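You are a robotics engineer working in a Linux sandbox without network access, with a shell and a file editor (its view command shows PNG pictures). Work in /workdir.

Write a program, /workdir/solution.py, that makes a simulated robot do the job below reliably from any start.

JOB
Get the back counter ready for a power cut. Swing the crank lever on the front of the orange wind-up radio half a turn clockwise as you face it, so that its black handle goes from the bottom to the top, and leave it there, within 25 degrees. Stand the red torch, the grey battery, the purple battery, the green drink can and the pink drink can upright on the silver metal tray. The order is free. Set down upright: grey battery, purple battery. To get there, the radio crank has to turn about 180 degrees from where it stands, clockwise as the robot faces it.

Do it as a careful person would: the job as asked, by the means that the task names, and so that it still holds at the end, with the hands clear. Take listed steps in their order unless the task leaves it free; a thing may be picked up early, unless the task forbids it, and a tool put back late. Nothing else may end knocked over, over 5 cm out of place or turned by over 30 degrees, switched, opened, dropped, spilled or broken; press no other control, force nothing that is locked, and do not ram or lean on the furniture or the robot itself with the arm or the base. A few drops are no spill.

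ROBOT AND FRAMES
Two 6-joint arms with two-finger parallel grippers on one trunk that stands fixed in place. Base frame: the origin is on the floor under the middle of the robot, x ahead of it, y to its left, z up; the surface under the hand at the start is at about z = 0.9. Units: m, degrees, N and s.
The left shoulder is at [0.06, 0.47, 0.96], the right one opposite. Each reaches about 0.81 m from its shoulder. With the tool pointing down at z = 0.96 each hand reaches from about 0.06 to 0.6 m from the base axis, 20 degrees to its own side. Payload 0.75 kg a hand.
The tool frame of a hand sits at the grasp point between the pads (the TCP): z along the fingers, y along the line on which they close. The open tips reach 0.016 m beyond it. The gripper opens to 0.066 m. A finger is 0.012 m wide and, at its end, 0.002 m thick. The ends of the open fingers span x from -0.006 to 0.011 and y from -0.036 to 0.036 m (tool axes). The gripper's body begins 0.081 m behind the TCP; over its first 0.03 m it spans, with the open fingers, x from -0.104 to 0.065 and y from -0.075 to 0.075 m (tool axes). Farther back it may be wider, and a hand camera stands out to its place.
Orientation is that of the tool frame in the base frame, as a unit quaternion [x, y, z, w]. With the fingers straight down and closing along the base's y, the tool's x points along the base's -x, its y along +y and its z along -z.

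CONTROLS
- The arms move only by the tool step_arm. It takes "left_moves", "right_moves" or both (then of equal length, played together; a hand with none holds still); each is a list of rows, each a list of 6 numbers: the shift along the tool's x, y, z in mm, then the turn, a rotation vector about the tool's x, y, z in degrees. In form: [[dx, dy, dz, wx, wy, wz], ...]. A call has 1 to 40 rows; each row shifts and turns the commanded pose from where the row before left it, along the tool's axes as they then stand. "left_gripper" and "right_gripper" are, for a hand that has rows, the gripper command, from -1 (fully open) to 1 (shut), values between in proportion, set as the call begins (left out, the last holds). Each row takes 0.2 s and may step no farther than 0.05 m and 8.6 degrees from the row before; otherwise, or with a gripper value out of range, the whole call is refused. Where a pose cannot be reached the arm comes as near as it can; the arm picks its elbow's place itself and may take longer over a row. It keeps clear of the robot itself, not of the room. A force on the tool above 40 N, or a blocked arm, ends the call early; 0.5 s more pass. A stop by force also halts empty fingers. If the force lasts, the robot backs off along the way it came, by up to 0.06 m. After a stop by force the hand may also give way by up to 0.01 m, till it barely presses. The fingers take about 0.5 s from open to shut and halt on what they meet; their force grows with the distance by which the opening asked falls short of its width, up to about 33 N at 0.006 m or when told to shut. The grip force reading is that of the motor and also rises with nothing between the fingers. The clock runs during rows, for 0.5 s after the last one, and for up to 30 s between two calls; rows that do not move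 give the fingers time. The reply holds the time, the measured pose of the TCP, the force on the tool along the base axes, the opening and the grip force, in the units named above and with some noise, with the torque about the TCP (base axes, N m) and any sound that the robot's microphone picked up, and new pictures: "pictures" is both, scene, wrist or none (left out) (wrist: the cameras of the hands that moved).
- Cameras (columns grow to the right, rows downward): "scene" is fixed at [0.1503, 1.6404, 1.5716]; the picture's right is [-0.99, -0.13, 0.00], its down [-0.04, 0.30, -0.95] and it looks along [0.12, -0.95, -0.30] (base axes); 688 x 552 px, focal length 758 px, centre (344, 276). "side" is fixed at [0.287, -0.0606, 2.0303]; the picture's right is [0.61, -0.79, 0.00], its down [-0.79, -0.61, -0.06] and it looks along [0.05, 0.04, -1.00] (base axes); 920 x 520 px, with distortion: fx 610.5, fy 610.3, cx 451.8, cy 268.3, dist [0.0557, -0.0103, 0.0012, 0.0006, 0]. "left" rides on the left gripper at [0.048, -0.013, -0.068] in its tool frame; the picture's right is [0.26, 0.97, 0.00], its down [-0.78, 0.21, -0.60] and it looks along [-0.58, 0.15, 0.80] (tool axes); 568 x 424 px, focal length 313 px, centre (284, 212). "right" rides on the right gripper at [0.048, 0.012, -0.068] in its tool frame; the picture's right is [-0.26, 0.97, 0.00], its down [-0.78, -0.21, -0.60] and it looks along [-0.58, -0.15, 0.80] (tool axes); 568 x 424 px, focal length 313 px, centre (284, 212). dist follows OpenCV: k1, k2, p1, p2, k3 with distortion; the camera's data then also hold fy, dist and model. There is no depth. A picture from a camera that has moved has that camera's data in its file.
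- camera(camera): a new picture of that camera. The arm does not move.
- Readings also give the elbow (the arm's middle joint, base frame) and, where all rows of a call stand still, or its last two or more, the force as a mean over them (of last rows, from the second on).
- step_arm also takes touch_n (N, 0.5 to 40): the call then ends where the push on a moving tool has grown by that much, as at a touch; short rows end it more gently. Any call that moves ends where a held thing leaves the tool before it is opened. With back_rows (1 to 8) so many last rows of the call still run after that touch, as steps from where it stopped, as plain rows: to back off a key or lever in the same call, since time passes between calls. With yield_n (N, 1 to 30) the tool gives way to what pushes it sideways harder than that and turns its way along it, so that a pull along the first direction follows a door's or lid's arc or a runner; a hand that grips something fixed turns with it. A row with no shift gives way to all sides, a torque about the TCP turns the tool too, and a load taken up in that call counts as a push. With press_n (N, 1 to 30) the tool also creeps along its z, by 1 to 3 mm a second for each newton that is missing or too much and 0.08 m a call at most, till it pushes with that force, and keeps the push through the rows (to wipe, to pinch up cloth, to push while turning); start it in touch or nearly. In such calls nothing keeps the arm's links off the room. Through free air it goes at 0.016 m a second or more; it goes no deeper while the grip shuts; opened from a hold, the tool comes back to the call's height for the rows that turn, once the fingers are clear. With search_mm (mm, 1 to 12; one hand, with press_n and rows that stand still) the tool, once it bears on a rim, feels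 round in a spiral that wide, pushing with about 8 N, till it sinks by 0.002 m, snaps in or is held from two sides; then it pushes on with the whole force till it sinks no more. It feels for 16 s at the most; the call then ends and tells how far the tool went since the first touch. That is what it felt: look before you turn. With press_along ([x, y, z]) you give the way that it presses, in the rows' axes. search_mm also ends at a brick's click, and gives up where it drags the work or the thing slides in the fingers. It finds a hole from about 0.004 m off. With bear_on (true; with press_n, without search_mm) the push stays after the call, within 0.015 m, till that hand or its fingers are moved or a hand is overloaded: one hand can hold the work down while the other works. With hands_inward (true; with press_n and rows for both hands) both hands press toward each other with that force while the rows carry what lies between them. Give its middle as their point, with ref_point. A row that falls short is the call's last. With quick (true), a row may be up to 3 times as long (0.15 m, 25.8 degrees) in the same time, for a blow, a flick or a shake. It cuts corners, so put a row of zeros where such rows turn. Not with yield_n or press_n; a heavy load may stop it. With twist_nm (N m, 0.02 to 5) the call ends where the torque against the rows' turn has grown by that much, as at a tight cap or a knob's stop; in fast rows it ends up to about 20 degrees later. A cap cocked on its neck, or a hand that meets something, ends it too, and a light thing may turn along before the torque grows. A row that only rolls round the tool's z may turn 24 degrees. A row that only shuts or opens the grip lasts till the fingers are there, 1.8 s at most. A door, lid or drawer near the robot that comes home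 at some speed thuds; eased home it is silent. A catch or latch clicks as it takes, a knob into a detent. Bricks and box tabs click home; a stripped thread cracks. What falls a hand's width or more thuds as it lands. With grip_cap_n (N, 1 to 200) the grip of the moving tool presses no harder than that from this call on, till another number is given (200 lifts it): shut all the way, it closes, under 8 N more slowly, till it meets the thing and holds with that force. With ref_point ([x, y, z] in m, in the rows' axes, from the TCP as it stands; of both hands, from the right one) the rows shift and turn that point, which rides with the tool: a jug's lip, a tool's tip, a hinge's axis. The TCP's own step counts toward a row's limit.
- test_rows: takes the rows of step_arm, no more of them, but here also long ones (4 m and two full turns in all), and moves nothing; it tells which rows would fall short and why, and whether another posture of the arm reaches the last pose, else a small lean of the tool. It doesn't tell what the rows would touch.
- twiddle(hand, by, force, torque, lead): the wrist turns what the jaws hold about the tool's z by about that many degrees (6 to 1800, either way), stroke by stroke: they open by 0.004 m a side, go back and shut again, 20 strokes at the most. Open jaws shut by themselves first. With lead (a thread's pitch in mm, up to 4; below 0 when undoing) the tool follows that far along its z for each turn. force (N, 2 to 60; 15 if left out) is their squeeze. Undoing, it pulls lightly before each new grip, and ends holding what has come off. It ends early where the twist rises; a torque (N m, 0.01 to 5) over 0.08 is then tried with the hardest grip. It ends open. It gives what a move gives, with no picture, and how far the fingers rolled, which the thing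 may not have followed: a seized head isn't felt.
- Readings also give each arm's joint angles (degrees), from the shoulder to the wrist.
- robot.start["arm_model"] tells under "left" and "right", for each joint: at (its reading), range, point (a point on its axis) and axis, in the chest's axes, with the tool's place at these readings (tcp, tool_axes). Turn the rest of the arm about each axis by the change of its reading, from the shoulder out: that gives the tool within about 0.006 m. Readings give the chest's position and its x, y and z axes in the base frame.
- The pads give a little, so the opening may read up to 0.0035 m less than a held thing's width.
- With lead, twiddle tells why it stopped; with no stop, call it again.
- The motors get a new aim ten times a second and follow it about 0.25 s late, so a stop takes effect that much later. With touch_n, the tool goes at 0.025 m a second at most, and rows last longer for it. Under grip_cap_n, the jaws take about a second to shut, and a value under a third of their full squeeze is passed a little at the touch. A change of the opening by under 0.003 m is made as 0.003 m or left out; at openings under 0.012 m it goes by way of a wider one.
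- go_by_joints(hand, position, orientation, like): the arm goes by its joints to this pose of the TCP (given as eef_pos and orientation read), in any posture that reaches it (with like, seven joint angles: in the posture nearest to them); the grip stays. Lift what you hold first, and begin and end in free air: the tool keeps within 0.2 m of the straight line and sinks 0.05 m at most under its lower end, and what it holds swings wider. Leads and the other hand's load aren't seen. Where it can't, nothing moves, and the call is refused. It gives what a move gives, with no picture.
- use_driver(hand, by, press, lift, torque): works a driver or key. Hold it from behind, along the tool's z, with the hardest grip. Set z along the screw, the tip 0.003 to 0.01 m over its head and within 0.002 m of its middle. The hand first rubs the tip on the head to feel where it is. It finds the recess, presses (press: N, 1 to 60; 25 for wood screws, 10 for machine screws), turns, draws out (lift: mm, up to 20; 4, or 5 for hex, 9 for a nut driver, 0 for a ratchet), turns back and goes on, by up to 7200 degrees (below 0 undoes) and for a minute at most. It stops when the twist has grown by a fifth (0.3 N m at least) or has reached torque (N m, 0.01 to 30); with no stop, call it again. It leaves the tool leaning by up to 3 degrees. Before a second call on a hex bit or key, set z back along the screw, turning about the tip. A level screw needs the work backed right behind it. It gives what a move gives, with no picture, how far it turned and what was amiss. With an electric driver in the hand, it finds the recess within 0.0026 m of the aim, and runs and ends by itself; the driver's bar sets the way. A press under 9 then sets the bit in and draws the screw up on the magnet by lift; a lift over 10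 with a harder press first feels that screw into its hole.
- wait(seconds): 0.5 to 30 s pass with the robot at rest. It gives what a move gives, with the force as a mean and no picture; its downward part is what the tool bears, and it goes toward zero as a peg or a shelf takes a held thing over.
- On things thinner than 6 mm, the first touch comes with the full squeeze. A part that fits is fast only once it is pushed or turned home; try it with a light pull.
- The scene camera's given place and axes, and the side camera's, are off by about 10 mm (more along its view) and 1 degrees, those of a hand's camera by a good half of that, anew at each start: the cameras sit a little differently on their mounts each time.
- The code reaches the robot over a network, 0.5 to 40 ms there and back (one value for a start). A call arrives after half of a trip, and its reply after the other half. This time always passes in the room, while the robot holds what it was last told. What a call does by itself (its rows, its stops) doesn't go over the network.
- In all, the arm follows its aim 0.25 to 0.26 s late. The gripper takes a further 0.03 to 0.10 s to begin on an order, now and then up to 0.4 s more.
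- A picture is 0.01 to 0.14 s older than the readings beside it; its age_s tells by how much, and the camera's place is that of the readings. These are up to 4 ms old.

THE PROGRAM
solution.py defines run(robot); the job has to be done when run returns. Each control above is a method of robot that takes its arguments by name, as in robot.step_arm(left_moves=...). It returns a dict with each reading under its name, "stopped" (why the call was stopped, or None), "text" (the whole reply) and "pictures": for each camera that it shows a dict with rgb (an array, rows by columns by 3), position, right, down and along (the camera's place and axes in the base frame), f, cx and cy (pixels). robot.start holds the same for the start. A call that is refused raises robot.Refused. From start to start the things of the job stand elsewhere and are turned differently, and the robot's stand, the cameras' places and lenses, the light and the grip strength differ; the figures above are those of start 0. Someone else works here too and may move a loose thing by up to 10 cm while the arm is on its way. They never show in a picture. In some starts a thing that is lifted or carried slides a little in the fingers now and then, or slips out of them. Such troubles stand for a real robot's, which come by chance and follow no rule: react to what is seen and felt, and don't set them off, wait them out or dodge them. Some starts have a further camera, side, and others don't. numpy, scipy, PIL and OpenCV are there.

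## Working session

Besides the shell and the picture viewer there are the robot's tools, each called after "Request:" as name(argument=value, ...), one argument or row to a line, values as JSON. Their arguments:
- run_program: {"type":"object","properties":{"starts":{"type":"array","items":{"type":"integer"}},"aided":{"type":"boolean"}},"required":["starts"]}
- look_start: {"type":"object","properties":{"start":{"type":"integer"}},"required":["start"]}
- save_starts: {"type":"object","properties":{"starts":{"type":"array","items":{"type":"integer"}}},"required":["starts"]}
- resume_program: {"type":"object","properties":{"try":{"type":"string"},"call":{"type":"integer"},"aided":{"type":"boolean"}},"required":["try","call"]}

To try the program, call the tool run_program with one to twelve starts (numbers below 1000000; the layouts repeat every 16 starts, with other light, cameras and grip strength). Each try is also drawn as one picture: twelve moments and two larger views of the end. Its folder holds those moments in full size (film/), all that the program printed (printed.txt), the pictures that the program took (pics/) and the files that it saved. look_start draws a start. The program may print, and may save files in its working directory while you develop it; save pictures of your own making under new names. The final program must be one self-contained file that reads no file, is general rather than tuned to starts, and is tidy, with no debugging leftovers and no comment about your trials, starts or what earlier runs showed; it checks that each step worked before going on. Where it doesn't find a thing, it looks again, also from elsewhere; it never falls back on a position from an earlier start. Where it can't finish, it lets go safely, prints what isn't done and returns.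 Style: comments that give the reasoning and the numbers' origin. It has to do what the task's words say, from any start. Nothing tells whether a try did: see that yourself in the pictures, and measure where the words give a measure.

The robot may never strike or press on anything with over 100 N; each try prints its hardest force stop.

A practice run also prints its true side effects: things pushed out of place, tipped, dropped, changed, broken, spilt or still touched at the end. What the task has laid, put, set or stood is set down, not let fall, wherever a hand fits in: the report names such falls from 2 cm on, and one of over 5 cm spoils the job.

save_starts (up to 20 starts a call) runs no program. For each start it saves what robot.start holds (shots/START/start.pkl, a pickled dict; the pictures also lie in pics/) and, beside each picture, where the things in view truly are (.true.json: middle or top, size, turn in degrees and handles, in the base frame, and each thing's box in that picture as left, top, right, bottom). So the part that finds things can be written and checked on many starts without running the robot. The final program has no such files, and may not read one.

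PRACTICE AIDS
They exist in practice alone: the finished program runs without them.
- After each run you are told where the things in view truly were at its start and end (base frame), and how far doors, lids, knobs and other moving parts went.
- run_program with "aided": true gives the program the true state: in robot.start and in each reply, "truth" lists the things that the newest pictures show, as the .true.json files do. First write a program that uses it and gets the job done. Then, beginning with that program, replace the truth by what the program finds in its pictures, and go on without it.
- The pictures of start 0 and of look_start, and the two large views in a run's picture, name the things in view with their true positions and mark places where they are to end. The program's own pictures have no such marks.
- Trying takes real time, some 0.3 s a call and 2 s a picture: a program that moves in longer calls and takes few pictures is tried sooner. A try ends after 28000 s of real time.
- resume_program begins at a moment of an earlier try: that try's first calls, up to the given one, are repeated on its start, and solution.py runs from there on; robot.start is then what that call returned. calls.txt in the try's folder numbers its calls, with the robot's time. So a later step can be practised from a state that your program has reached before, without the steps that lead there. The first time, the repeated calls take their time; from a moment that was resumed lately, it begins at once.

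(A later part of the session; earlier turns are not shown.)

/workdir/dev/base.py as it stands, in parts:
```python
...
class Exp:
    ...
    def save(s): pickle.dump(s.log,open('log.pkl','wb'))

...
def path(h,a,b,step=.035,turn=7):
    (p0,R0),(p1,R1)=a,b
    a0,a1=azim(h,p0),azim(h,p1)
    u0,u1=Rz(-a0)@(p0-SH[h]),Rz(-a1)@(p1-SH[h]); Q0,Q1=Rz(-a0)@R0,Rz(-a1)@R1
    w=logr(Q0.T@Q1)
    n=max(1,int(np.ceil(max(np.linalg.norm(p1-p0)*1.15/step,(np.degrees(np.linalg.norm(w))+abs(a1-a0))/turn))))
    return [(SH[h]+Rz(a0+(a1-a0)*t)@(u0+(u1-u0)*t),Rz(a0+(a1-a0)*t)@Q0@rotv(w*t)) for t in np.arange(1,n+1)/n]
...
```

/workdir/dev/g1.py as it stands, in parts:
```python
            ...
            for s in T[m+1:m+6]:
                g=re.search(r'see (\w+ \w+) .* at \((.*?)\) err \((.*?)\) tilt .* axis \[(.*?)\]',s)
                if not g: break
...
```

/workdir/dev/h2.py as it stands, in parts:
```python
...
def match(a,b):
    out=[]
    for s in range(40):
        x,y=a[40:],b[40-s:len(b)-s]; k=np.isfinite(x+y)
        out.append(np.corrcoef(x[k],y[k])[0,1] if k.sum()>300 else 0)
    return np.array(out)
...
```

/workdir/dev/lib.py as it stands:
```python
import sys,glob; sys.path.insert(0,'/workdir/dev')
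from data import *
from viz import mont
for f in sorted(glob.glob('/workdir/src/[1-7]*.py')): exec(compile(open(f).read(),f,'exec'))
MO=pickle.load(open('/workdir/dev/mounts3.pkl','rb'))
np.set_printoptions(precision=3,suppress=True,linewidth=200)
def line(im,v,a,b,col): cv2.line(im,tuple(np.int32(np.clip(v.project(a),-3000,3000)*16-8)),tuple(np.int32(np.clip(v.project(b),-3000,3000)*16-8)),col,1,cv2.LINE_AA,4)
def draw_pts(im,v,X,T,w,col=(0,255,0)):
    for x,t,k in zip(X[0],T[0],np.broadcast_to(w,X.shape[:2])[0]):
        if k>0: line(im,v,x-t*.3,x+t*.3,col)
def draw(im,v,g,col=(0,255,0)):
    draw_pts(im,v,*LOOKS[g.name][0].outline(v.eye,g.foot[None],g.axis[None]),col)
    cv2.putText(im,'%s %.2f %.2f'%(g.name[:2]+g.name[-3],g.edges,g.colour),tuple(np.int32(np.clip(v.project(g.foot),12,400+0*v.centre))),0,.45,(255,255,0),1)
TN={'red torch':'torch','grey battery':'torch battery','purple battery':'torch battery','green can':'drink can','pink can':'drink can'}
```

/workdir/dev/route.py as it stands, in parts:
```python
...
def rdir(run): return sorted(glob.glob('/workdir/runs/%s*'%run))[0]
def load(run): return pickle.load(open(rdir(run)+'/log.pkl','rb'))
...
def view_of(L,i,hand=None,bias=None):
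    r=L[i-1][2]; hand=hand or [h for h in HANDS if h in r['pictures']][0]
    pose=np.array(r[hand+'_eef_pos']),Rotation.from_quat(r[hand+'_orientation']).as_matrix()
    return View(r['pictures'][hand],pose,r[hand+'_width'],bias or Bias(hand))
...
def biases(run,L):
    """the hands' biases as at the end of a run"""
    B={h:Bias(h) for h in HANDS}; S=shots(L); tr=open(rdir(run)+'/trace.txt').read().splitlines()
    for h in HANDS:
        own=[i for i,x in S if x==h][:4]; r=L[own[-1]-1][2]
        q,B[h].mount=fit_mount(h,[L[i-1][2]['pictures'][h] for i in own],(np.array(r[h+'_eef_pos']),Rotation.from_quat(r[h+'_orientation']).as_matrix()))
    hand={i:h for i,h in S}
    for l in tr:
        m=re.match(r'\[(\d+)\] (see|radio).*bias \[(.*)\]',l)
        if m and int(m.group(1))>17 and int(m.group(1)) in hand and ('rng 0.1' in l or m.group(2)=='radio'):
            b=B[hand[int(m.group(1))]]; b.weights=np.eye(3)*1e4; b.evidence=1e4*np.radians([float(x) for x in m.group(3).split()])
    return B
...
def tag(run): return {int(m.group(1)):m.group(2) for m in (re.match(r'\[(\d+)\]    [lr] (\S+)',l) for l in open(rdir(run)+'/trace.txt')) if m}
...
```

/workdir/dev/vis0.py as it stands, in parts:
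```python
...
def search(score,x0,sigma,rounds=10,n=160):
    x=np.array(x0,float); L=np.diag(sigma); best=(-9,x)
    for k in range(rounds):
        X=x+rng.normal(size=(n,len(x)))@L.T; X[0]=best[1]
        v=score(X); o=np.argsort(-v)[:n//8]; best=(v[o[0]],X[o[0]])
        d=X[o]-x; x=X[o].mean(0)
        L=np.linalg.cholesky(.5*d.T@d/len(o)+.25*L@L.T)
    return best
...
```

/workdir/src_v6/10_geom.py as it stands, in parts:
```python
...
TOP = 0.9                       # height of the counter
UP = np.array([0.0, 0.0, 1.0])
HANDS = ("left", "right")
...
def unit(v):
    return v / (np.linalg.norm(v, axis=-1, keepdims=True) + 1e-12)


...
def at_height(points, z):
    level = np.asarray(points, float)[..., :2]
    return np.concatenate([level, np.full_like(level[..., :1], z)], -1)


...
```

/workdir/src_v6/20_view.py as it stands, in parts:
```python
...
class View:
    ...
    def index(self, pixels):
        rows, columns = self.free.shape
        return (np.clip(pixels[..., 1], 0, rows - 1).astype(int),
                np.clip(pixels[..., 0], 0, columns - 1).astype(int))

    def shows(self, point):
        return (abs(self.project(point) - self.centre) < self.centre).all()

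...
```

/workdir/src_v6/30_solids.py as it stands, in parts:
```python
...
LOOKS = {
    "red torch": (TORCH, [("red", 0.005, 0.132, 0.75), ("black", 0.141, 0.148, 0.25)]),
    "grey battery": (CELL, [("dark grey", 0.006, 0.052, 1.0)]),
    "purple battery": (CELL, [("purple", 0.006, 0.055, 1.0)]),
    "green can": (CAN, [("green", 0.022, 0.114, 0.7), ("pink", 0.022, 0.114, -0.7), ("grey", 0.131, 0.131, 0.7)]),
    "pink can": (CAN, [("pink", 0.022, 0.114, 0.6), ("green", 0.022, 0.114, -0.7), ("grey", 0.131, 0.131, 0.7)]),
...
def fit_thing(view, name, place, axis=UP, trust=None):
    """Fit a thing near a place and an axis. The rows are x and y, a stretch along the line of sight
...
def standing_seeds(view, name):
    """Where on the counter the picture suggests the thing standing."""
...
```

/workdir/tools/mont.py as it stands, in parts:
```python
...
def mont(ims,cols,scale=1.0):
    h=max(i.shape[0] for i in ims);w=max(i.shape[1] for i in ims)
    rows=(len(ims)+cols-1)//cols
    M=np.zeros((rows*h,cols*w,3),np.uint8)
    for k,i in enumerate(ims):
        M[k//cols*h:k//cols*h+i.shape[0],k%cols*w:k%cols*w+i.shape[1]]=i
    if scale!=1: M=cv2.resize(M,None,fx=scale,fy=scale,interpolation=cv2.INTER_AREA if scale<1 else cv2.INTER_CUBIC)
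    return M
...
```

View /workdir/view/a.png

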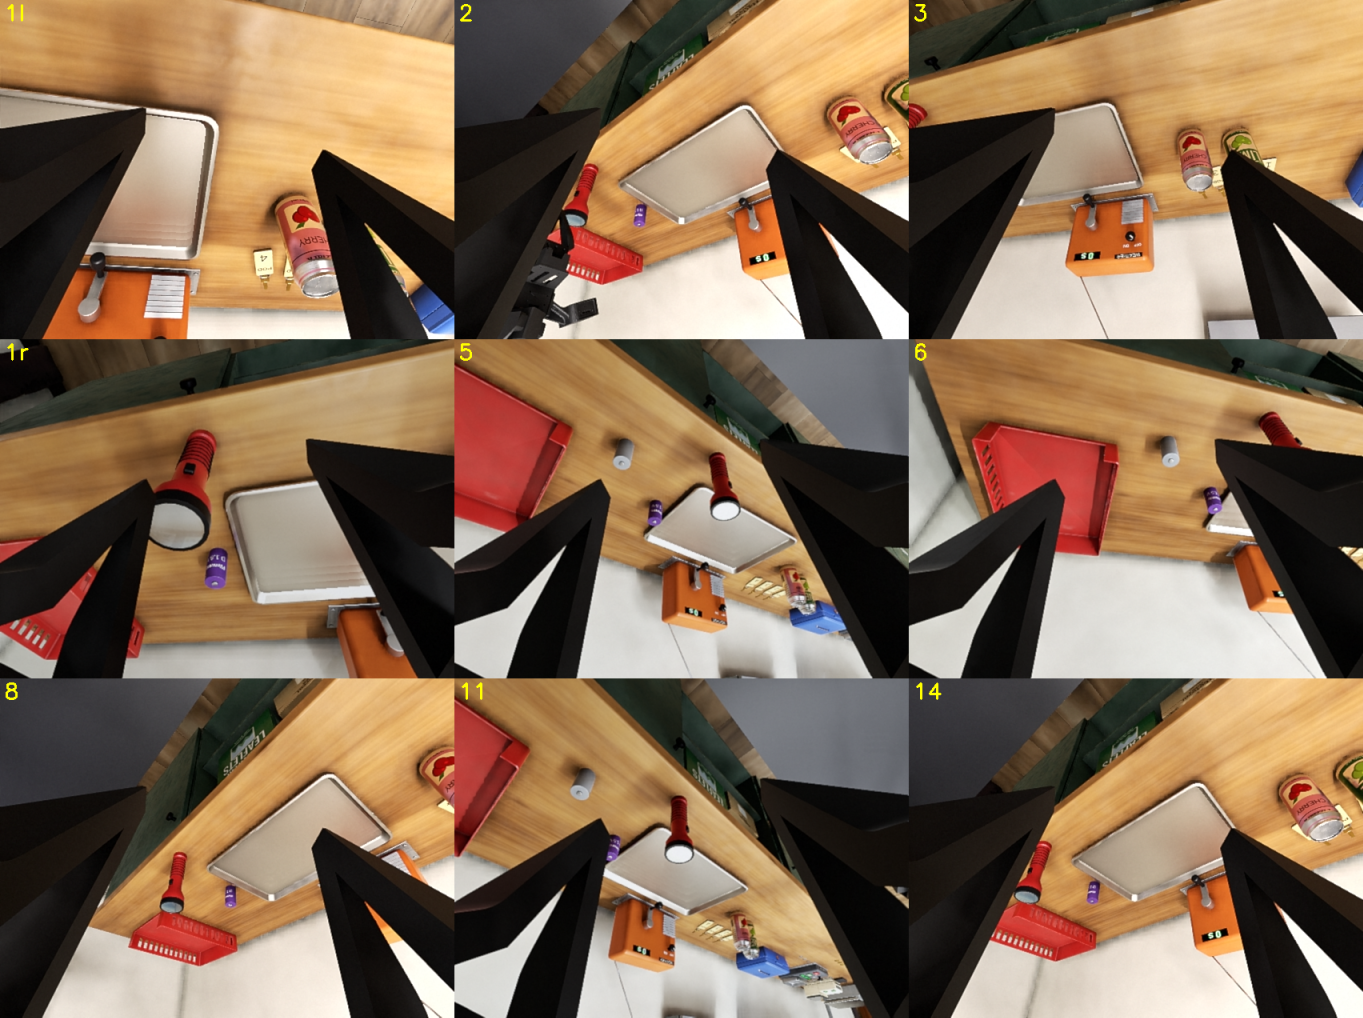

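```bash
cd /workdir && python - <<'EOF'
import glob,re,numpy as np
n=0
for f in sorted(glob.glob('runs/0[12]*/trace.txt')):
    if f<'runs/019': continue
    last={}; tag=''
    for l in open(f):
        m=re.match(r'\[(\d+)\]    [lr] (\S+)',l)
        if m: tag=m.group(2)
        m=re.match(r'\[(\d+)\] see (\w+ \w+) ([\d.]+) seen ([\d.]+) rng ([\d.]+) at \((.*?)\) err \((.*?)\) tilt (\d+)',l)
        if not m: continue
        n+=1
        at=np.array(m.group(6).split(),float); e=np.array(m.group(7).split(),float); name=m.group(2)
        jump=np.linalg.norm(at-last[name]) if name in last else 0; last[name]=at
        if np.linalg.norm(e)>28 or (jump>30 and 'let_go' not in tag) : print(f[5:-10],m.group(1),tag,name,m.group(3),m.group(4),m.group(5),'err %.0f jump %.0f'%(np.linalg.norm(e),jump),'tilt',m.group(8),'LIES' if 'LIES' in l else '')
print(n)
EOF
cd dev; export OMP_NUM_THREADS=1; cat > v2.py <<'EOF'
from route import *
ims=[]
for a in sys.argv[1:]:
    run,i,name=a.split(':'); i=int(i); name=[n for n in LOOKS if n.startswith(name)][0]
    L=load(run); B=biases(run,L); h=[x for x in HANDS if x in L[i-1][2]['pictures']][0]; v=view_of(L,i,h,B[h]); im=v.rgb.copy()
    tr=[l for l in open(rdir(run)+'/trace.txt') if ' see '+name in l and int(l[1:l.index(']')])<i][-1]
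    old=at_height(np.array(re.search(r'at \((.*?)\)',tr).group(1).split(),float)/1000,TOP)
    s=LOOKS[name][0]; txt=[]
    for c,col in [(fit_thing(v,name,old,UP,.015),(0,255,0))]+[(fit_thing(v,name,*x),(0,255,255)) for x in standing_seeds(v,name)]:
        print(a,'%.2f e %.2f c %.2f seen %.2f'%(c.score,c.edges,c.colour,c.seen),c.enough,(1000*(c.place-old)[:2]).round(),'rise %.0f'%(1000*c.rise),np.degrees(c.axis[:2]).round(1),'shows',v.shows(at_height(old,.2*TOP+.8*(TOP+s.height))))
        if c.score>.5 or col[2]==0: cv2.polylines(im,[np.int32(c.hull)],True,col,1)
    ims.append(im)
cv2.imwrite('/workdir/view/a.png',mont(ims,3,1)[...,::-1])
EOF
python v2.py 027_start55:192:red 027_start55:198:green 026_start43:96:pink
```

```text
019_start32 145 set_down/look grey battery 1.07 1.00 0.14 err 4 jump 413 tilt 0 
019_start32 173 set_down/look green can 0.73 0.62 0.17 err 8 jump 348 tilt 0 
019_start32 201 set_down/look red torch 1.06 0.60 0.18 err 3 jump 205 tilt 0 
019_start32 229 set_down/look purple battery 1.30 1.00 0.14 err 3 jump 258 tilt 0 
019_start32 258 set_down/look grey battery 0.75 0.76 0.27 err 43 jump 42 tilt 0 
019_start32 258 set_down/look pink can 0.82 0.68 0.17 err 4 jump 175 tilt 0 
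019_start32 263 view_tray/look grey battery 1.00 1.00 0.37 err 4 jump 47 tilt 0 
019_start33 116 set_down/look pink can 0.91 0.70 0.20 err 6 jump 162 tilt 0 
019_start33 143 set_down/look red torch 1.10 0.67 0.18 err 3 jump 298 tilt 0 
019_start33 170 set_down/look grey battery 0.94 1.00 0.15 err 2 jump 174 tilt 0 
019_start33 198 set_down/look purple battery 1.26 1.00 0.15 err 4 jump 211 tilt 0 
019_start33 204 stand_on_tray/look purple battery 1.24 0.66 0.55 err 37 jump 41 tilt 0 
019_start33 226 set_down/look green can 0.97 0.68 0.17 err 8 jump 290 tilt 0 
019_start34 116 set_down/look purple battery 1.27 1.00 0.16 err 4 jump 306 tilt 0 
019_start34 142 set_down/look red torch 1.02 0.63 0.20 err 2 jump 247 tilt 0 
019_start34 173 set_down/look green can 0.91 0.65 0.16 err 6 jump 300 tilt 0 
019_start34 201 set_down/look grey battery 0.91 1.00 0.17 err 3 jump 434 tilt 0 
019_start34 229 set_down/look pink can 0.93 0.61 0.16 err 7 jump 182 tilt 0 
019_start35 100 look_for/look purple battery 1.21 1.00 0.29 err 3 jump 59 tilt 0 
019_start35 105 stand_on_tray/look pink can 0.73 0.42 0.68 err 29 jump 10 tilt 0 
019_start35 128 set_down/look red torch 1.09 0.68 0.19 err 4 jump 240 tilt 0 
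019_start35 155 set_down/look pink can 0.94 0.63 0.17 err 3 jump 222 tilt 0 
019_start35 183 set_down/look grey battery 1.12 1.00 0.16 err 5 jump 373 tilt 0 
019_start35 211 set_down/look purple battery 1.21 1.00 0.16 err 5 jump 218 tilt 0 
019_start35 236 set_down/look green can 0.97 0.71 0.18 err 4 jump 375 tilt 0 
019_start36 119 set_down/look red torch 0.96 0.50 0.21 err 4 jump 276 tilt 0 
019_start36 148 set_down/look purple battery 1.26 1.00 0.14 err 5 jump 254 tilt 0 
019_start36 176 set_down/look green can 0.94 0.69 0.18 err 1 jump 319 tilt 0 
019_start36 182 stand_on_tray/look purple battery 0.81 0.38 0.44 err 41 jump 37 tilt 0 
019_start36 205 set_down/look grey battery 0.84 1.00 0.14 err 6 jump 323 tilt 0 
019_start36 205 set_down/look purple battery 1.24 0.77 0.19 err 8 jump 33 tilt 0 
019_start36 234 set_down/look pink can 0.85 0.68 0.18 err 2 jump 283 tilt 0 
019_start37 9 work/survey purple battery 1.14 1.00 0.56 err 41 jump 0 tilt 0 
019_start37 9 work/survey green can 1.02 1.00 0.34 err 36 jump 0 tilt 0 
019_start37 15 view_tray/look red torch 1.05 0.97 0.62 err 31 jump 15 tilt 0 
019_start37 15 view_tray/look grey battery 0.91 1.00 0.69 err 28 jump 15 tilt 0 
019_start37 15 view_tray/look purple battery 1.29 0.38 0.55 err 37 jump 9 tilt 0 
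019_start37 122 set_down/look purple battery 1.28 0.85 0.13 err 6 jump 281 tilt 0 
019_start37 143 preview/look pink can 0.70 0.63 0.29 err 29 jump 9 tilt 0 
019_start37 168 set_down/look grey battery 1.11 1.00 0.55 err 52 jump 57 tilt 0 
019_start37 168 set_down/look green can 0.73 0.57 0.17 err 9 jump 193 tilt 0 
019_start37 171 preview/look grey battery 0.89 1.00 0.37 err 18 jump 66 tilt 0 
019_start37 171 preview/look purple battery 1.24 0.61 0.46 err 33 jump 40 tilt 0 
019_start37 196 set_down/look red torch 0.98 0.61 0.18 err 2 jump 237 tilt 0 
019_start37 221 set_down/look grey battery 0.94 1.00 0.14 err 0 jump 204 tilt 0 
019_start38 117 set_down/look green can 0.91 0.70 0.18 err 3 jump 303 tilt 0 
019_start38 145 set_down/look grey battery 0.87 1.00 0.16 err 7 jump 326 tilt 0 
019_start38 173 set_down/look purple battery 1.27 1.00 0.16 err 3 jump 180 tilt 0 
019_start38 175 preview/look purple battery 0.69 1.00 0.57 err 29 jump 2 tilt 0 
019_start38 200 set_down/look red torch 1.01 0.66 0.20 err 3 jump 209 tilt 0 
019_start38 229 set_down/look pink can 0.88 0.69 0.19 err 6 jump 319 tilt 0 
020_start37 9 _run/survey purple battery 1.14 1.00 0.56 err 41 jump 0 tilt 0 
020_start37 9 _run/survey green can 1.02 1.00 0.34 err 36 jump 0 tilt 0 
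020_start37 15 view_tray/look red torch 1.07 0.92 0.61 err 31 jump 15 tilt 0 
020_start37 15 view_tray/look grey battery 0.96 1.00 0.69 err 33 jump 55 tilt 0 
021_start37 9 <genexpr>/sweep_views purple battery 1.14 1.00 0.56 err 40 jump 0 tilt 0 
021_start37 9 <genexpr>/sweep_views green can 1.02 1.00 0.34 err 35 jump 0 tilt 0 
021_start37 15 view_tray/look purple battery 1.34 0.48 0.56 err 46 jump 15 tilt 0 
021_start37 91 preview/look purple battery 0.77 1.00 0.57 err 62 jump 17 tilt 0 
021_start37 135 let_go/look purple battery 1.15 1.00 0.67 err 56 jump 75 tilt 0 
021_start37 138 preview/look purple battery 1.31 1.00 0.29 err 2 jump 58 tilt 0 
022_start32 193 look_for/look pink can 0.67 1.00 0.70 err 35 jump 6 tilt 0 
022_start32 242 move_thing/look purple battery 1.09 0.61 0.13 err 5 jump 64 tilt 0 
022_start4 9 <genexpr>/sweep_views red torch 1.12 1.00 0.69 err 32 jump 0 tilt 0 
022_start4 128 look_for/look purple battery 1.11 1.00 0.32 err 2 jump 98 tilt 0 
022_start42 215 let_go/look grey battery 0.93 0.73 0.29 err 59 jump 90 tilt 0 
022_start42 223 preview/look grey battery 0.77 1.00 0.46 err 53 jump 92 tilt 0 
022_start43 197 move_thing/look red torch 1.01 0.95 0.47 err 35 jump 6 tilt 0 
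022_start43 255 look_for/look red torch 0.76 0.57 0.50 err 31 jump 5 tilt 0 
022_start43 291 look_for/look red torch 0.77 1.00 0.62 err 34 jump 3 tilt 0 
023_start46 9 <genexpr>/sweep_views purple battery 1.02 1.00 0.43 err 72 jump 0 tilt 0 
023_start46 60 preview/look pink can 0.70 1.00 0.54 err 37 jump 342 tilt 0 
024_start47 76 look_for/look grey battery 1.03 1.00 0.28 err 5 jump 257 tilt 0 
024_start47 103 look_for/look green can 0.88 1.00 0.36 err 4 jump 47 tilt 90 LIES
024_start47 221 look_for/look pink can 1.10 1.00 0.32 err 11 jump 316 tilt 90 LIES
024_start47 265 view_tray/look red torch 0.84 0.93 0.30 err 7 jump 34 tilt 0 
024_start47 309 look_for/look pink can 1.18 1.00 0.35 err 5 jump 281 tilt 90 LIES
024_start47 366 look_for/look green can 0.81 1.00 0.42 err 2 jump 115 tilt 90 LIES
024_start47 398 look_for/look green can 1.10 1.00 0.29 err 6 jump 290 tilt 0 
024_start47 452 let_go/look grey battery 0.87 1.00 0.45 err 71 jump 69 tilt 0 
024_start47 456 look_for/look pink can 0.82 1.00 0.30 err 18 jump 522 tilt 0 
024_start47 461 view_tray/look grey battery 0.89 1.00 0.43 err 14 jump 78 tilt 0 
024_start48 41 look_for/look green can 0.86 0.64 0.43 err 0 jump 488 tilt 90 LIES
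024_start48 92 look_for/look purple battery 1.31 1.00 0.32 err 6 jump 343 tilt 0 
024_start48 98 hover/look green can 0.73 0.40 0.50 err 29 jump 5 tilt 0 
025_start49 112 look_for/look purple battery 1.21 1.00 0.33 err 4 jump 85 tilt 0 
025_start49 158 preview/look purple battery 1.18 1.00 0.65 err 53 jump 57 tilt 0 
025_start49 161 hover/look purple battery 1.30 0.41 0.55 err 43 jump 13 tilt 0 
025_start50 102 let_go/look purple battery 0.70 1.00 0.58 err 43 jump 10 tilt 0 
025_start50 152 hover/look grey battery 1.14 0.65 0.18 err 2 jump 57 tilt 0 
026_start32 129 look_for/look purple battery 1.32 0.93 0.29 err 4 jump 53 tilt 0 
026_start43 96 hover/look pink can 0.83 0.74 0.38 err 91 jump 90 tilt 0 
026_start43 123 preview/look pink can 1.06 0.71 0.22 err 2 jump 90 tilt 0 
026_start43 207 let_go/look green can 0.99 0.70 0.28 err 53 jump 51 tilt 0 
027_start52 128 hover/look pink can 0.76 0.86 0.31 err 52 jump 50 tilt 0 
027_start52 158 hover/look purple battery 0.95 1.00 0.37 err 67 jump 62 tilt 0 
027_start52 184 preview/look purple battery 1.26 0.92 0.26 err 2 jump 65 tilt 0 
027_start52 214 preview/look pink can 1.18 1.00 0.26 err 4 jump 48 tilt 0 
027_start53 7 <genexpr>/sweep_views purple battery 1.22 1.00 0.48 err 31 jump 0 tilt 0 
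027_start53 13 view_tray/look purple battery 1.28 0.63 0.56 err 30 jump 10 tilt 0 
027_start53 128 let_go/look grey battery 1.02 1.00 0.56 err 44 jump 59 tilt 0 
027_start53 165 hover/look grey battery 0.74 1.00 0.30 err 8 jump 51 tilt 0 
027_start53 248 let_go/look red torch 0.77 1.00 0.39 err 31 jump 32 tilt 0 
027_start53 253 view_tray/look red torch 1.06 0.91 0.33 err 1 jump 33 tilt 0 
027_start54 226 look_for/look pink can 1.22 1.00 0.28 err 5 jump 55 tilt 0 
027_start55 192 let_go/look red torch 0.81 0.65 0.32 err 99 jump 96 tilt 0 
027_start55 198 hover/look green can 0.78 0.91 0.28 err 43 jump 43 tilt 0 
027_start55 224 preview/look green can 1.03 0.94 0.26 err 5 jump 40 tilt 0 
027_start55 251 let_go/look grey battery 0.77 0.63 0.35 err 41 jump 42 tilt 0 
027_start55 256 view_tray/look red torch 0.96 1.00 0.45 err 16 jump 84 tilt 2 
027_start57 147 let_go/look pink can 0.76 0.41 0.56 err 37 jump 12 tilt 0 
027_start57 157 look_for/look purple battery 1.26 0.96 0.33 err 6 jump 67 tilt 0 
1332
027_start55:192:red 0.68 e 0.31 c 0.75 seen 0.53 True [6. 5.] rise 4 [ 0.1 -0.3] shows True
027_start55:192:red 0.75 e 0.38 c 0.74 seen 0.54 False [38. 40.] rise 2 [ 0.8 -1. ] shows True
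027_start55:192:red 0.81 e 0.45 c 0.72 seen 0.65 True [69. 75.] rise 5 [ 1.2 -2.2] shows True
027_start55:192:red 0.83 e 0.46 c 0.74 seen 0.61 True [63. 68.] rise 4 [ 1.4 -2.6] shows True
027_start55:198:green 0.79 e 0.40 c 0.76 seen 0.94 True [17. 38.] rise -18 [ 0.5 -0.2] shows True
027_start55:198:green 0.80 e 0.39 c 0.82 seen 0.94 True [19. 41.] rise -19 [1.3 0.7] shows True
027_start55:198:green 0.72 e 0.23 c 0.98 seen 0.78 True [-16.   4.] rise -15 [0.8 0.8] shows True
027_start55:198:green 0.54 e 0.18 c 0.72 seen 0.73 True [ 85. 104.] rise -5 [ 2.3 -1.3] shows True
026_start43:96:pink 0.69 e 0.33 c 0.73 seen 0.54 True [-4. -6.] rise -4 [ 0.2 -0.6] shows True
026_start43:96:pink 0.78 e 0.31 c 0.94 seen 0.82 True [ 89. -93.] rise -19 [ 2.6 -0.6] shows True
026_start43:96:pink 0.79 e 0.31 c 0.97 seen 0.78 True [ 89. -91.] rise -14 [2.7 0.1] shows True
026_start43:96:pink 0.71 e 0.30 c 0.82 seen 0.61 True [-2. -5.] rise -12 [0.9 0.2] shows True
```

View /workdir/view/a.png

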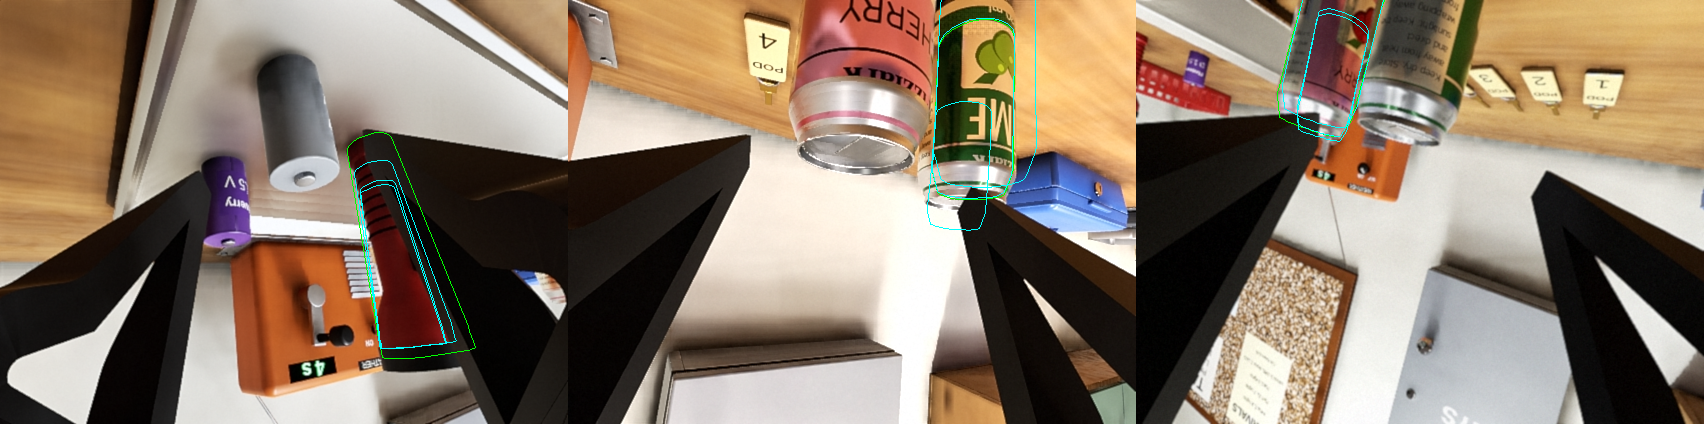

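```bash
cd /workdir/dev && export OMP_NUM_THREADS=1; cat > e9.py <<'EOF'
from route import *
import os
rows=[]
for d in sorted(glob.glob('/workdir/runs/02[1-9]*')):
    run=os.path.basename(d)
    if not os.path.exists(d+'/log.pkl'): continue
    L=load(run); tg=tag(run)
    for l in open(d+'/trace.txt'):
        m=re.match(r'\[(\d+)\] see (\w+ \w+) ([\d.]+) seen ([\d.]+) rng ([\d.]+) at \((.*?)\) err \((.*?)\) tilt (\d+)',l)
        if not m or 'LIES' in l: continue
        i=int(m.group(1)); t=tg.get(i,'')
        if 'sweep' in t or 'view_tray' in t: continue
        r=L[i-1][2]; h=[x for x in HANDS if x in r['pictures']]
        if not h: continue
        eye=np.array(r['pictures'][h[0]]['position']); tcp=np.array(r[h[0]+'_eef_pos']); s=LOOKS[m.group(2)][0]
        at=np.array(m.group(6).split(),float)/1000; e=np.array(m.group(7).split(),float)/1000
        mid=np.r_[at,TOP+s.height/2]; ray=unit(mid-eye); lv=unit(ray[:2])
        rows.append((-ray[2],float(m.group(3)),float(m.group(4)),float(m.group(5)),e@lv,lv[0]*e[1]-lv[1]*e[0],0.004+0.03*np.linalg.norm(mid-tcp)))
R=np.array(rows); np.save('e9.npy',R)
for a,b in ((0,.2),(.2,.3),(.3,.4),(.4,.5),(.5,.6),(.6,.7),(.7,1)):
    k=(R[:,0]>a)&(R[:,0]<=b); x=R[k]
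    print('sin %.1f-%.1f n %3d'%(a,b,k.sum()),'along/err p50 %.2f p90 %.2f max %.2f'%tuple(np.percentile(abs(x[:,4])/x[:,6],[50,90,100])),'across p50 %.2f p90 %.2f max %.2f'%tuple(np.percentile(abs(x[:,5])/x[:,6],[50,90,100])),'rng %.2f'%np.median(x[:,3]))
EOF
python e9.py
```

```text
sin 0.0-0.2 n  16 along/err p50 0.96 p90 3.65 max 8.84 across p50 0.50 p90 0.82 max 0.97 rng 0.32
sin 0.2-0.3 n  39 along/err p50 0.80 p90 2.27 max 6.88 across p50 0.44 p90 1.05 max 2.27 rng 0.38
sin 0.3-0.4 n  44 along/err p50 0.47 p90 1.14 max 4.91 across p50 0.26 p90 1.40 max 2.37 rng 0.39
sin 0.4-0.5 n 104 along/err p50 0.54 p90 1.37 max 4.27 across p50 0.32 p90 1.32 max 2.69 rng 0.26
sin 0.5-0.6 n 139 along/err p50 0.43 p90 0.93 max 4.29 across p50 0.40 p90 0.97 max 3.46 rng 0.27
sin 0.6-0.7 n 155 along/err p50 0.35 p90 0.87 max 1.63 across p50 0.30 p90 0.72 max 1.48 rng 0.20
sin 0.7-1.0 n 231 along/err p50 0.32 p90 0.73 max 1.54 across p50 0.29 p90 0.68 max 1.08 rng 0.29
```

```bash
cd /workdir && ls && wc -l src/* && cat src/00_head.py src/10_geom.py src/20_view.py
```

```text
__pycache__
dev
exp
pics
runs
shots
solution.py
src
src_v1
src_v2
src_v3
src_v4
src_v5
src_v6
start0
tools
view
    13 src/00_head.py
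   106 src/10_geom.py
   177 src/20_view.py
   255 src/30_solids.py
   156 src/40_fixtures.py
   151 src/50_reach.py
   157 src/60_scene.py
   262 src/70_plan.py
   167 src/80_arm.py
   474 src/90_job.py
  1918 total
"""Get the back counter ready for a power cut: swing the radio's crank from the bottom to the top, and
stand the torch, two batteries and two cans on the tray.

Everything is found with the two hand cameras, by fitting models of the things to the edges and colours
in their pictures. A picture tells where a thing is from the hand, so the errors of the arm's readings
mostly cancel when the fingers go there.

The job runs as a loop: plan the order, hands, grasps and spots for what is left; look closely; do the
first step; look whether it worked. After a setback the hands get clear, the thing is looked for anew
and the plan is made again. At the end everything is looked at once more.

Lengths are in metres, forces in newtons, and angles in degrees unless said otherwise.
"""
from collections import Counter, defaultdict, namedtuple
from copy import copy

import cv2
import numpy as np
from scipy.spatial.transform import Rotation

TOP = 0.9                       # height of the counter
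UP = np.array([0.0, 0.0, 1.0])
HANDS = ("left", "right")
SHOULDER = {"left": np.array([0.06, 0.47, 0.96]), "right": np.array([0.06, -0.47, 0.96])}
INWARD = {"left": -1, "right": 1}   # sign of the azimuths that point toward the other arm
OPEN = 0.066                    # widest opening of a gripper
UPPER_ARM, FOREARM, WRIST_TO_TCP = 0.3059, 0.3, 0.2     # from robot.start["arm_model"]
RNG = np.random.default_rng(0)


# ---------------------------------------------------------------- geometry

def unit(v):
    return v / (np.linalg.norm(v, axis=-1, keepdims=True) + 1e-12)


def turn(vector):
    """Rotation matrix of a rotation vector in radians."""
    return cv2.Rodrigues(np.asarray(vector, float).reshape(3))[0]


def turn_vector(matrix):
    return Rotation.from_matrix(matrix).as_rotvec()


def tool_axes(poses):
    """Axes of poses given as (x, y, z, azimuth, lean, roll): the fingers lean from straight down
    toward the azimuth, and with no roll they close along a level line."""
    azimuth, lean, roll = (np.radians(poses[..., k:k + 1]) for k in (3, 4, 5))
    ahead = np.cos(azimuth) * [1, 0, 0] + np.sin(azimuth) * [0, 1, 0]
    left, z = np.cross(UP, ahead), np.sin(lean) * ahead - np.cos(lean) * UP
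    x = np.cross(left, z)
    return np.stack([np.cos(roll) * x + np.sin(roll) * left, np.cos(roll) * left - np.sin(roll) * x, z], -1)


def make_poses(points, azimuth, lean, roll=0.0):
    return np.stack(np.broadcast_arrays(*np.moveaxis(points, -1, 0), azimuth, lean, roll), -1).astype(float)


def shifted(poses, shift):
    return poses + np.concatenate([shift, 0 * shift], -1)


def backed(poses, distance):
    return shifted(poses, -distance * tool_axes(poses)[..., 2])


def heading(vector):
    return np.degrees(np.arctan2(vector[..., 1], vector[..., 0]))


def wrapped(degrees):
    return (degrees + 180) % 360 - 180


def at_height(points, z):
    level = np.asarray(points, float)[..., :2]
    return np.concatenate([level, np.full_like(level[..., :1], z)], -1)


def level_distance(a, b):
    return float(np.hypot(a[0] - b[0], a[1] - b[1]))


def elbow_for(hand, wrist):
    """Where the elbow is, and the angles of the shoulder (from upright) and of the elbow."""
    span = wrist - SHOULDER[hand]
    length = np.linalg.norm(span, axis=-1)
    inner, outer = (np.arccos(np.clip((a ** 2 + length ** 2 - b ** 2) / (2 * a * length), -1, 1))
                    for a, b in ((UPPER_ARM, FOREARM), (FOREARM, UPPER_ARM)))
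    pitch = np.arccos(span[..., 2] / length) - inner
    upper = np.sin(pitch)[..., None] * unit(span * [1, 1, 0]) + np.cos(pitch)[..., None] * UP
    return SHOULDER[hand] + UPPER_ARM * upper, np.stack([pitch, inner + outer], -1)


def wrist_joints(hand, tcp, axes):
    """The axes of the three joints that meet in the wrist, as columns."""
    wrist = tcp - WRIST_TO_TCP * axes[:, 2]
    forearm = unit(wrist - elbow_for(hand, wrist)[0])
    return np.array([forearm, unit(np.cross(forearm, axes[:, 2])), axes[:, 2]]).T


def ramp(x, zero, one):
    return np.clip((x - zero) / (one - zero), 0, 1)


def maximise(score, start, spread, rounds, samples=192):
    """Cross-entropy search: (best value, best row) of a function that scores many rows at once."""
    mean, root = np.array(start, float), np.diag(spread)
    best = mean
    for _ in range(rounds):
        rows = mean + RNG.normal(size=(samples, len(mean))) @ root.T
        rows[0] = best
        values = score(rows)
        elite = rows[np.argsort(-values)[:samples // 8]]
        best, steps, mean = elite[0], elite - mean, elite.mean(0)
        root = np.linalg.cholesky(0.5 * steps.T @ steps / len(steps) + 0.25 * root @ root.T)
    return float(values.max()), best


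# ---------------------------------------------------------------- pictures

DIRECTIONS = 12     # edge directions that are told apart
TILT_NOISE = 0.022  # radians by which the tilt that one picture shows differs from the hand's usual one


def log_colours(rgb, blur):
    """Log brightness, log red/green and log green/blue. The ratios hardly change with the light;
    the 14 keeps the grain of dark pixels out of them."""
    x = np.log(cv2.GaussianBlur(rgb.astype(np.float32), (0, 0), blur) + 14)
    return x.mean(2), x[..., 0] - x[..., 1], x[..., 1] - x[..., 2]


def colour_maps(rgb):
    """How much each pixel is of each colour, 0 to 1. The limits lie between the ratios that the
    paints show: wood (0.3, 0.45), radio (0.63, 0.8), torch (1.25, 0.1), purple cell (0.55, -0.7),
    bare metal and grey (0.05, 0.05), pink can (0.65, 0.15; 0.27, -0.14 where it mirrors the ceiling)."""
    light, rg, gb = log_colours(rgb, 1.2)
    lit = ramp(light, 3.6, 4.0)
    grey = ramp(np.hypot(rg - 0.04, 1.3 * (gb - 0.04)), 0.3, 0.17) * lit
    return {
        "grey": grey,
        "dark grey": grey * ramp(light - np.percentile(light, 80), -0.15, -0.35),
        "red": ramp(rg, 0.7, 0.9) * ramp(gb, 0.65, 0.45),
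        "pink": ramp(rg, 0.38, 0.5) * ramp(rg, 1.0, 0.85) * ramp(rg - gb, 0.03, 0.2) * ramp(gb, -0.3, -0.15),
        "pale pink": ramp(rg, 0.1, 0.2) * ramp(rg, 0.65, 0.5) * ramp(gb, 0.02, -0.06) * ramp(gb, -0.5, -0.35),
        "green": ramp(0.35 * gb - rg, 0.0, 0.15) * ramp(gb, 0.1, 0.25),
        "purple": ramp(gb, -0.05, -0.3) * ramp(rg, 0.0, 0.15),
        "orange": ramp(rg, 0.42, 0.52) * ramp(gb, 0.52, 0.66),
        "blue": ramp(rg, -0.1, -0.25) * ramp(gb, -0.15, -0.3),
        "black": ramp(light, 4.4, 4.0) * ramp(np.hypot(rg, gb), 0.55, 0.35),
    }


def edge_maps(rgb):
    """One map for each direction, near 1 on the ridge of an edge that runs that way."""
    x = cv2.GaussianBlur(rgb.astype(np.float32), (0, 0), 0.9)
    light = x.mean(2)
    layers = np.dstack([light, 1.5 * cv2.GaussianBlur(np.diff(x, axis=2), (0, 0), 0.9)])
    ambient = 8 * (cv2.GaussianBlur(light, (0, 0), 4)[..., None] + 14)     # 8 is Sobel's gain
    gx = cv2.Sobel(layers, cv2.CV_32F, 1, 0) / ambient
    gy = cv2.Sobel(layers, cv2.CV_32F, 0, 1) / ambient
    xx, yy, xy = (gx * gx).sum(2), (gy * gy).sum(2), (gx * gy).sum(2)
    energy = xx + yy + 1e-9
    # A slope of 3 % a pixel counts half: more than the wood's grain, less than any outline.
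    ridge = (energy / cv2.dilate(energy, np.ones((3, 3), np.uint8))) ** 2 * energy / (energy + 0.03 ** 2)
    angles = np.arange(DIRECTIONS, dtype=np.float32) * np.float32(2 * np.pi / DIRECTIONS)
    return [ridge * np.clip(((xx - yy) * np.cos(a) + 2 * xy * np.sin(a)) / energy, 0, 1) ** 4 for a in angles]


def finger_outlines(width):
    """Corners of each finger as its hand's camera sees it (tool frame): the outer edge, the tip
    and the inner edge. Triangulated from pictures at several openings."""
    corners = np.array([[0.0147, 0.0206, -0.0285], [0.0055, 0.0015, 0.016],
                        [-0.0043, 0.0, 0.016], [-0.0195, 0.004, -0.0285]]) + [0, width / 2, 0]
    return corners, corners * [1, -1, 1]


class Bias:
    """How a hand truly stands against its readings. The TCP itself is read well, but each wrist joint
    is off by a few degrees. That is learnt, by least squares, from how the upright things and the
    square radio appear."""

    def __init__(self, hand):
        self.hand, self.mount = hand, np.zeros(3)       # the camera's shift from its given place
        self.weights, self.evidence = np.diag(np.radians([2.5, 1.8, 4.0]) ** -2), np.zeros(3)

    def tilt(self, tcp, axes):
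        """The rotation vector from the axes as read to the true ones, and how far that may be off."""
        joints, spread = wrist_joints(self.hand, tcp, axes), np.linalg.inv(self.weights)
        return joints @ spread @ self.evidence, np.sqrt(np.trace(joints @ spread @ joints.T) / 3 + TILT_NOISE ** 2)

    def learn(self, view, tilt):
        """Take in the tilt that a view had left; an upright thing tells only its x and y."""
        rows = wrist_joints(self.hand, view.tcp, view.tool)[:len(tilt)]
        self.weights += rows.T @ rows / TILT_NOISE ** 2
        self.evidence += rows.T @ (view.tilt[:len(tilt)] + tilt) / TILT_NOISE ** 2


class View:
    """A picture of a hand's camera, made ready for matching models against it."""

    def __init__(self, picture, pose, width, bias):
        self.picture, self.bias, (self.tcp, self.tool) = picture, bias, pose
        self.rgb, self.focal, self.centre = picture["rgb"], picture["f"], np.array([picture["cx"], picture["cy"]])
        self.colours, self.edges = colour_maps(self.rgb), {}
        self.align()
        free = np.zeros(self.rgb.shape[:2], np.uint8)
        free[1:-1, 1:-1] = 1
        for corners in finger_outlines(width):
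            a, b, c, d = self.project(self.tcp + corners @ (turn(self.tilt) @ self.tool).T)
            cv2.fillPoly(free, [np.int32([b + 6 * (a - b), b, c, c + 6 * (d - c)])], 0)
        self.free = cv2.erode(free, np.ones((7, 7), np.uint8))

    def align(self):
        """Place the camera by what is known of its hand's bias now."""
        self.tilt, self.doubt = self.bias.tilt(self.tcp, self.tool)
        self.axes = turn(self.tilt) @ np.array([self.picture[name] for name in ("right", "down", "along")]).T
        self.eye = self.tcp + turn(self.tilt) @ (self.picture["position"] - self.tcp + self.tool @ self.bias.mount)
        return self

    def without(self, patches):
        """The same view with some patches, and the black of an arm, counted as out of sight."""
        view = copy(self)
        view.free = self.free * (cv2.dilate(self.colours["black"], np.ones((5, 5), np.uint8)) < 0.5)
        for patch in patches:
            cv2.fillConvexPoly(view.free, patch, 0)
        return view

    def project(self, points):
        local = (points - self.eye) @ self.axes
        return local[..., :2] / np.maximum(local[..., 2:], 0.002) * self.focal + self.centre

    def index(self, pixels):
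        rows, columns = self.free.shape
        return (np.clip(pixels[..., 1], 0, rows - 1).astype(int),
                np.clip(pixels[..., 0], 0, columns - 1).astype(int))

    def shows(self, point):
        return (abs(self.project(point) - self.centre) < self.centre).all()

    def edges_at(self, shrink, wide):
        """Edge maps of the picture made 2**shrink times smaller, with narrow or wide ridges."""
        if (shrink, wide) not in self.edges:
            maps = edge_maps(cv2.resize(self.rgb, None, fx=0.5 ** shrink, fy=0.5 ** shrink,
                                        interpolation=cv2.INTER_AREA))
            disc = cv2.getStructuringElement(cv2.MORPH_ELLIPSE, (5, 5))
            self.edges[shrink, False] = np.array([1.4 * cv2.GaussianBlur(m, (0, 0), 0.7) for m in maps])
            # Lettering is edge all over once widened, so half of the neighbourhood's mean is taken off.
            self.edges[shrink, True] = np.array([1.3 * cv2.GaussianBlur(m, (0, 0), 1.5) - 0.65 * cv2.blur(m, (19, 19))
                                                 for m in (cv2.dilate(m, disc) for m in maps)])
        return self.edges[shrink, wide]

    def edge_match(self, points, tangents, weights, shrink, wide):
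        """(share of an outline that lies on edges, share of it that is in sight)."""
        pixels = self.project(points)
        along = self.project(points + 0.01 * tangents) - pixels
        weights = weights * np.sqrt(np.hypot(along[..., 0], along[..., 1]))
        direction = np.round(np.arctan2(along[..., 0], -along[..., 1]) * DIRECTIONS / np.pi).astype(int)
        i, j = self.index(pixels)
        seen = weights * self.free[i, j] / (weights.sum(-1, keepdims=True) + 1e-9)
        found = self.edges_at(shrink, wide)[direction % DIRECTIONS, i >> shrink, j >> shrink]
        return (seen * found).sum(-1), seen.sum(-1)

    def colour_match(self, colour, points, weights=1.0):
        """(share of the points that show a colour, share of them that is in sight)."""
        i, j = self.index(self.project(points))
        weights = np.broadcast_to(weights, i.shape)
        seen = weights * self.free[i, j] / (weights.sum(-1, keepdims=True) + 1e-9)
        return (seen * self.colours[colour][i, j]).sum(-1), seen.sum(-1)


def fit_mount(hand, pictures, pose):
    """How far the camera sits from its given place (tool frame), told by where the black fingers
    show. Several pictures are merged, so that the ground behind the fingers is bright all round."""
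    merged = dict(pictures[-1], rgb=np.percentile([p["rgb"] for p in pictures], 75, axis=0))
    view = View(merged, pose, OPEN, Bias(hand))
    dark = (1 / (1 + (merged["rgb"].max(2) / 100) ** 6)).astype(np.float32)
    points, normals = [], []
    for side, (a, b, c, d) in zip((-1, 1), finger_outlines(OPEN)):
        for start, end, count in ((b + 0.6 * (a - b), b, 20), (b, c, 10), (c, c + 0.8 * (d - c), 20)):
            line = view.tcp + np.linspace(start, end, count) @ view.tool.T
            du, dv = unit(view.project(line[-1]) - view.project(line[0]))
            points += list(line)
            normals += [[side * dv, -side * du]] * count
    points, normals, mount = np.array(points), np.array(normals), np.zeros(3)
    for blur, spread in ((12, 0.006), (4, 0.002), (1.5, 0.0006)):
        soft = cv2.GaussianBlur(dark, (0, 0), blur)

        def contrast(mounts):
            pixels = view.project(points - (mounts @ view.tool.T)[:, None])
            return (soft[view.index(pixels - blur * normals)] - soft[view.index(pixels + blur * normals)]).mean(1)

        quality, mount = maximise(contrast, mount, [spread] * 3, 8)
    return quality, mount
```

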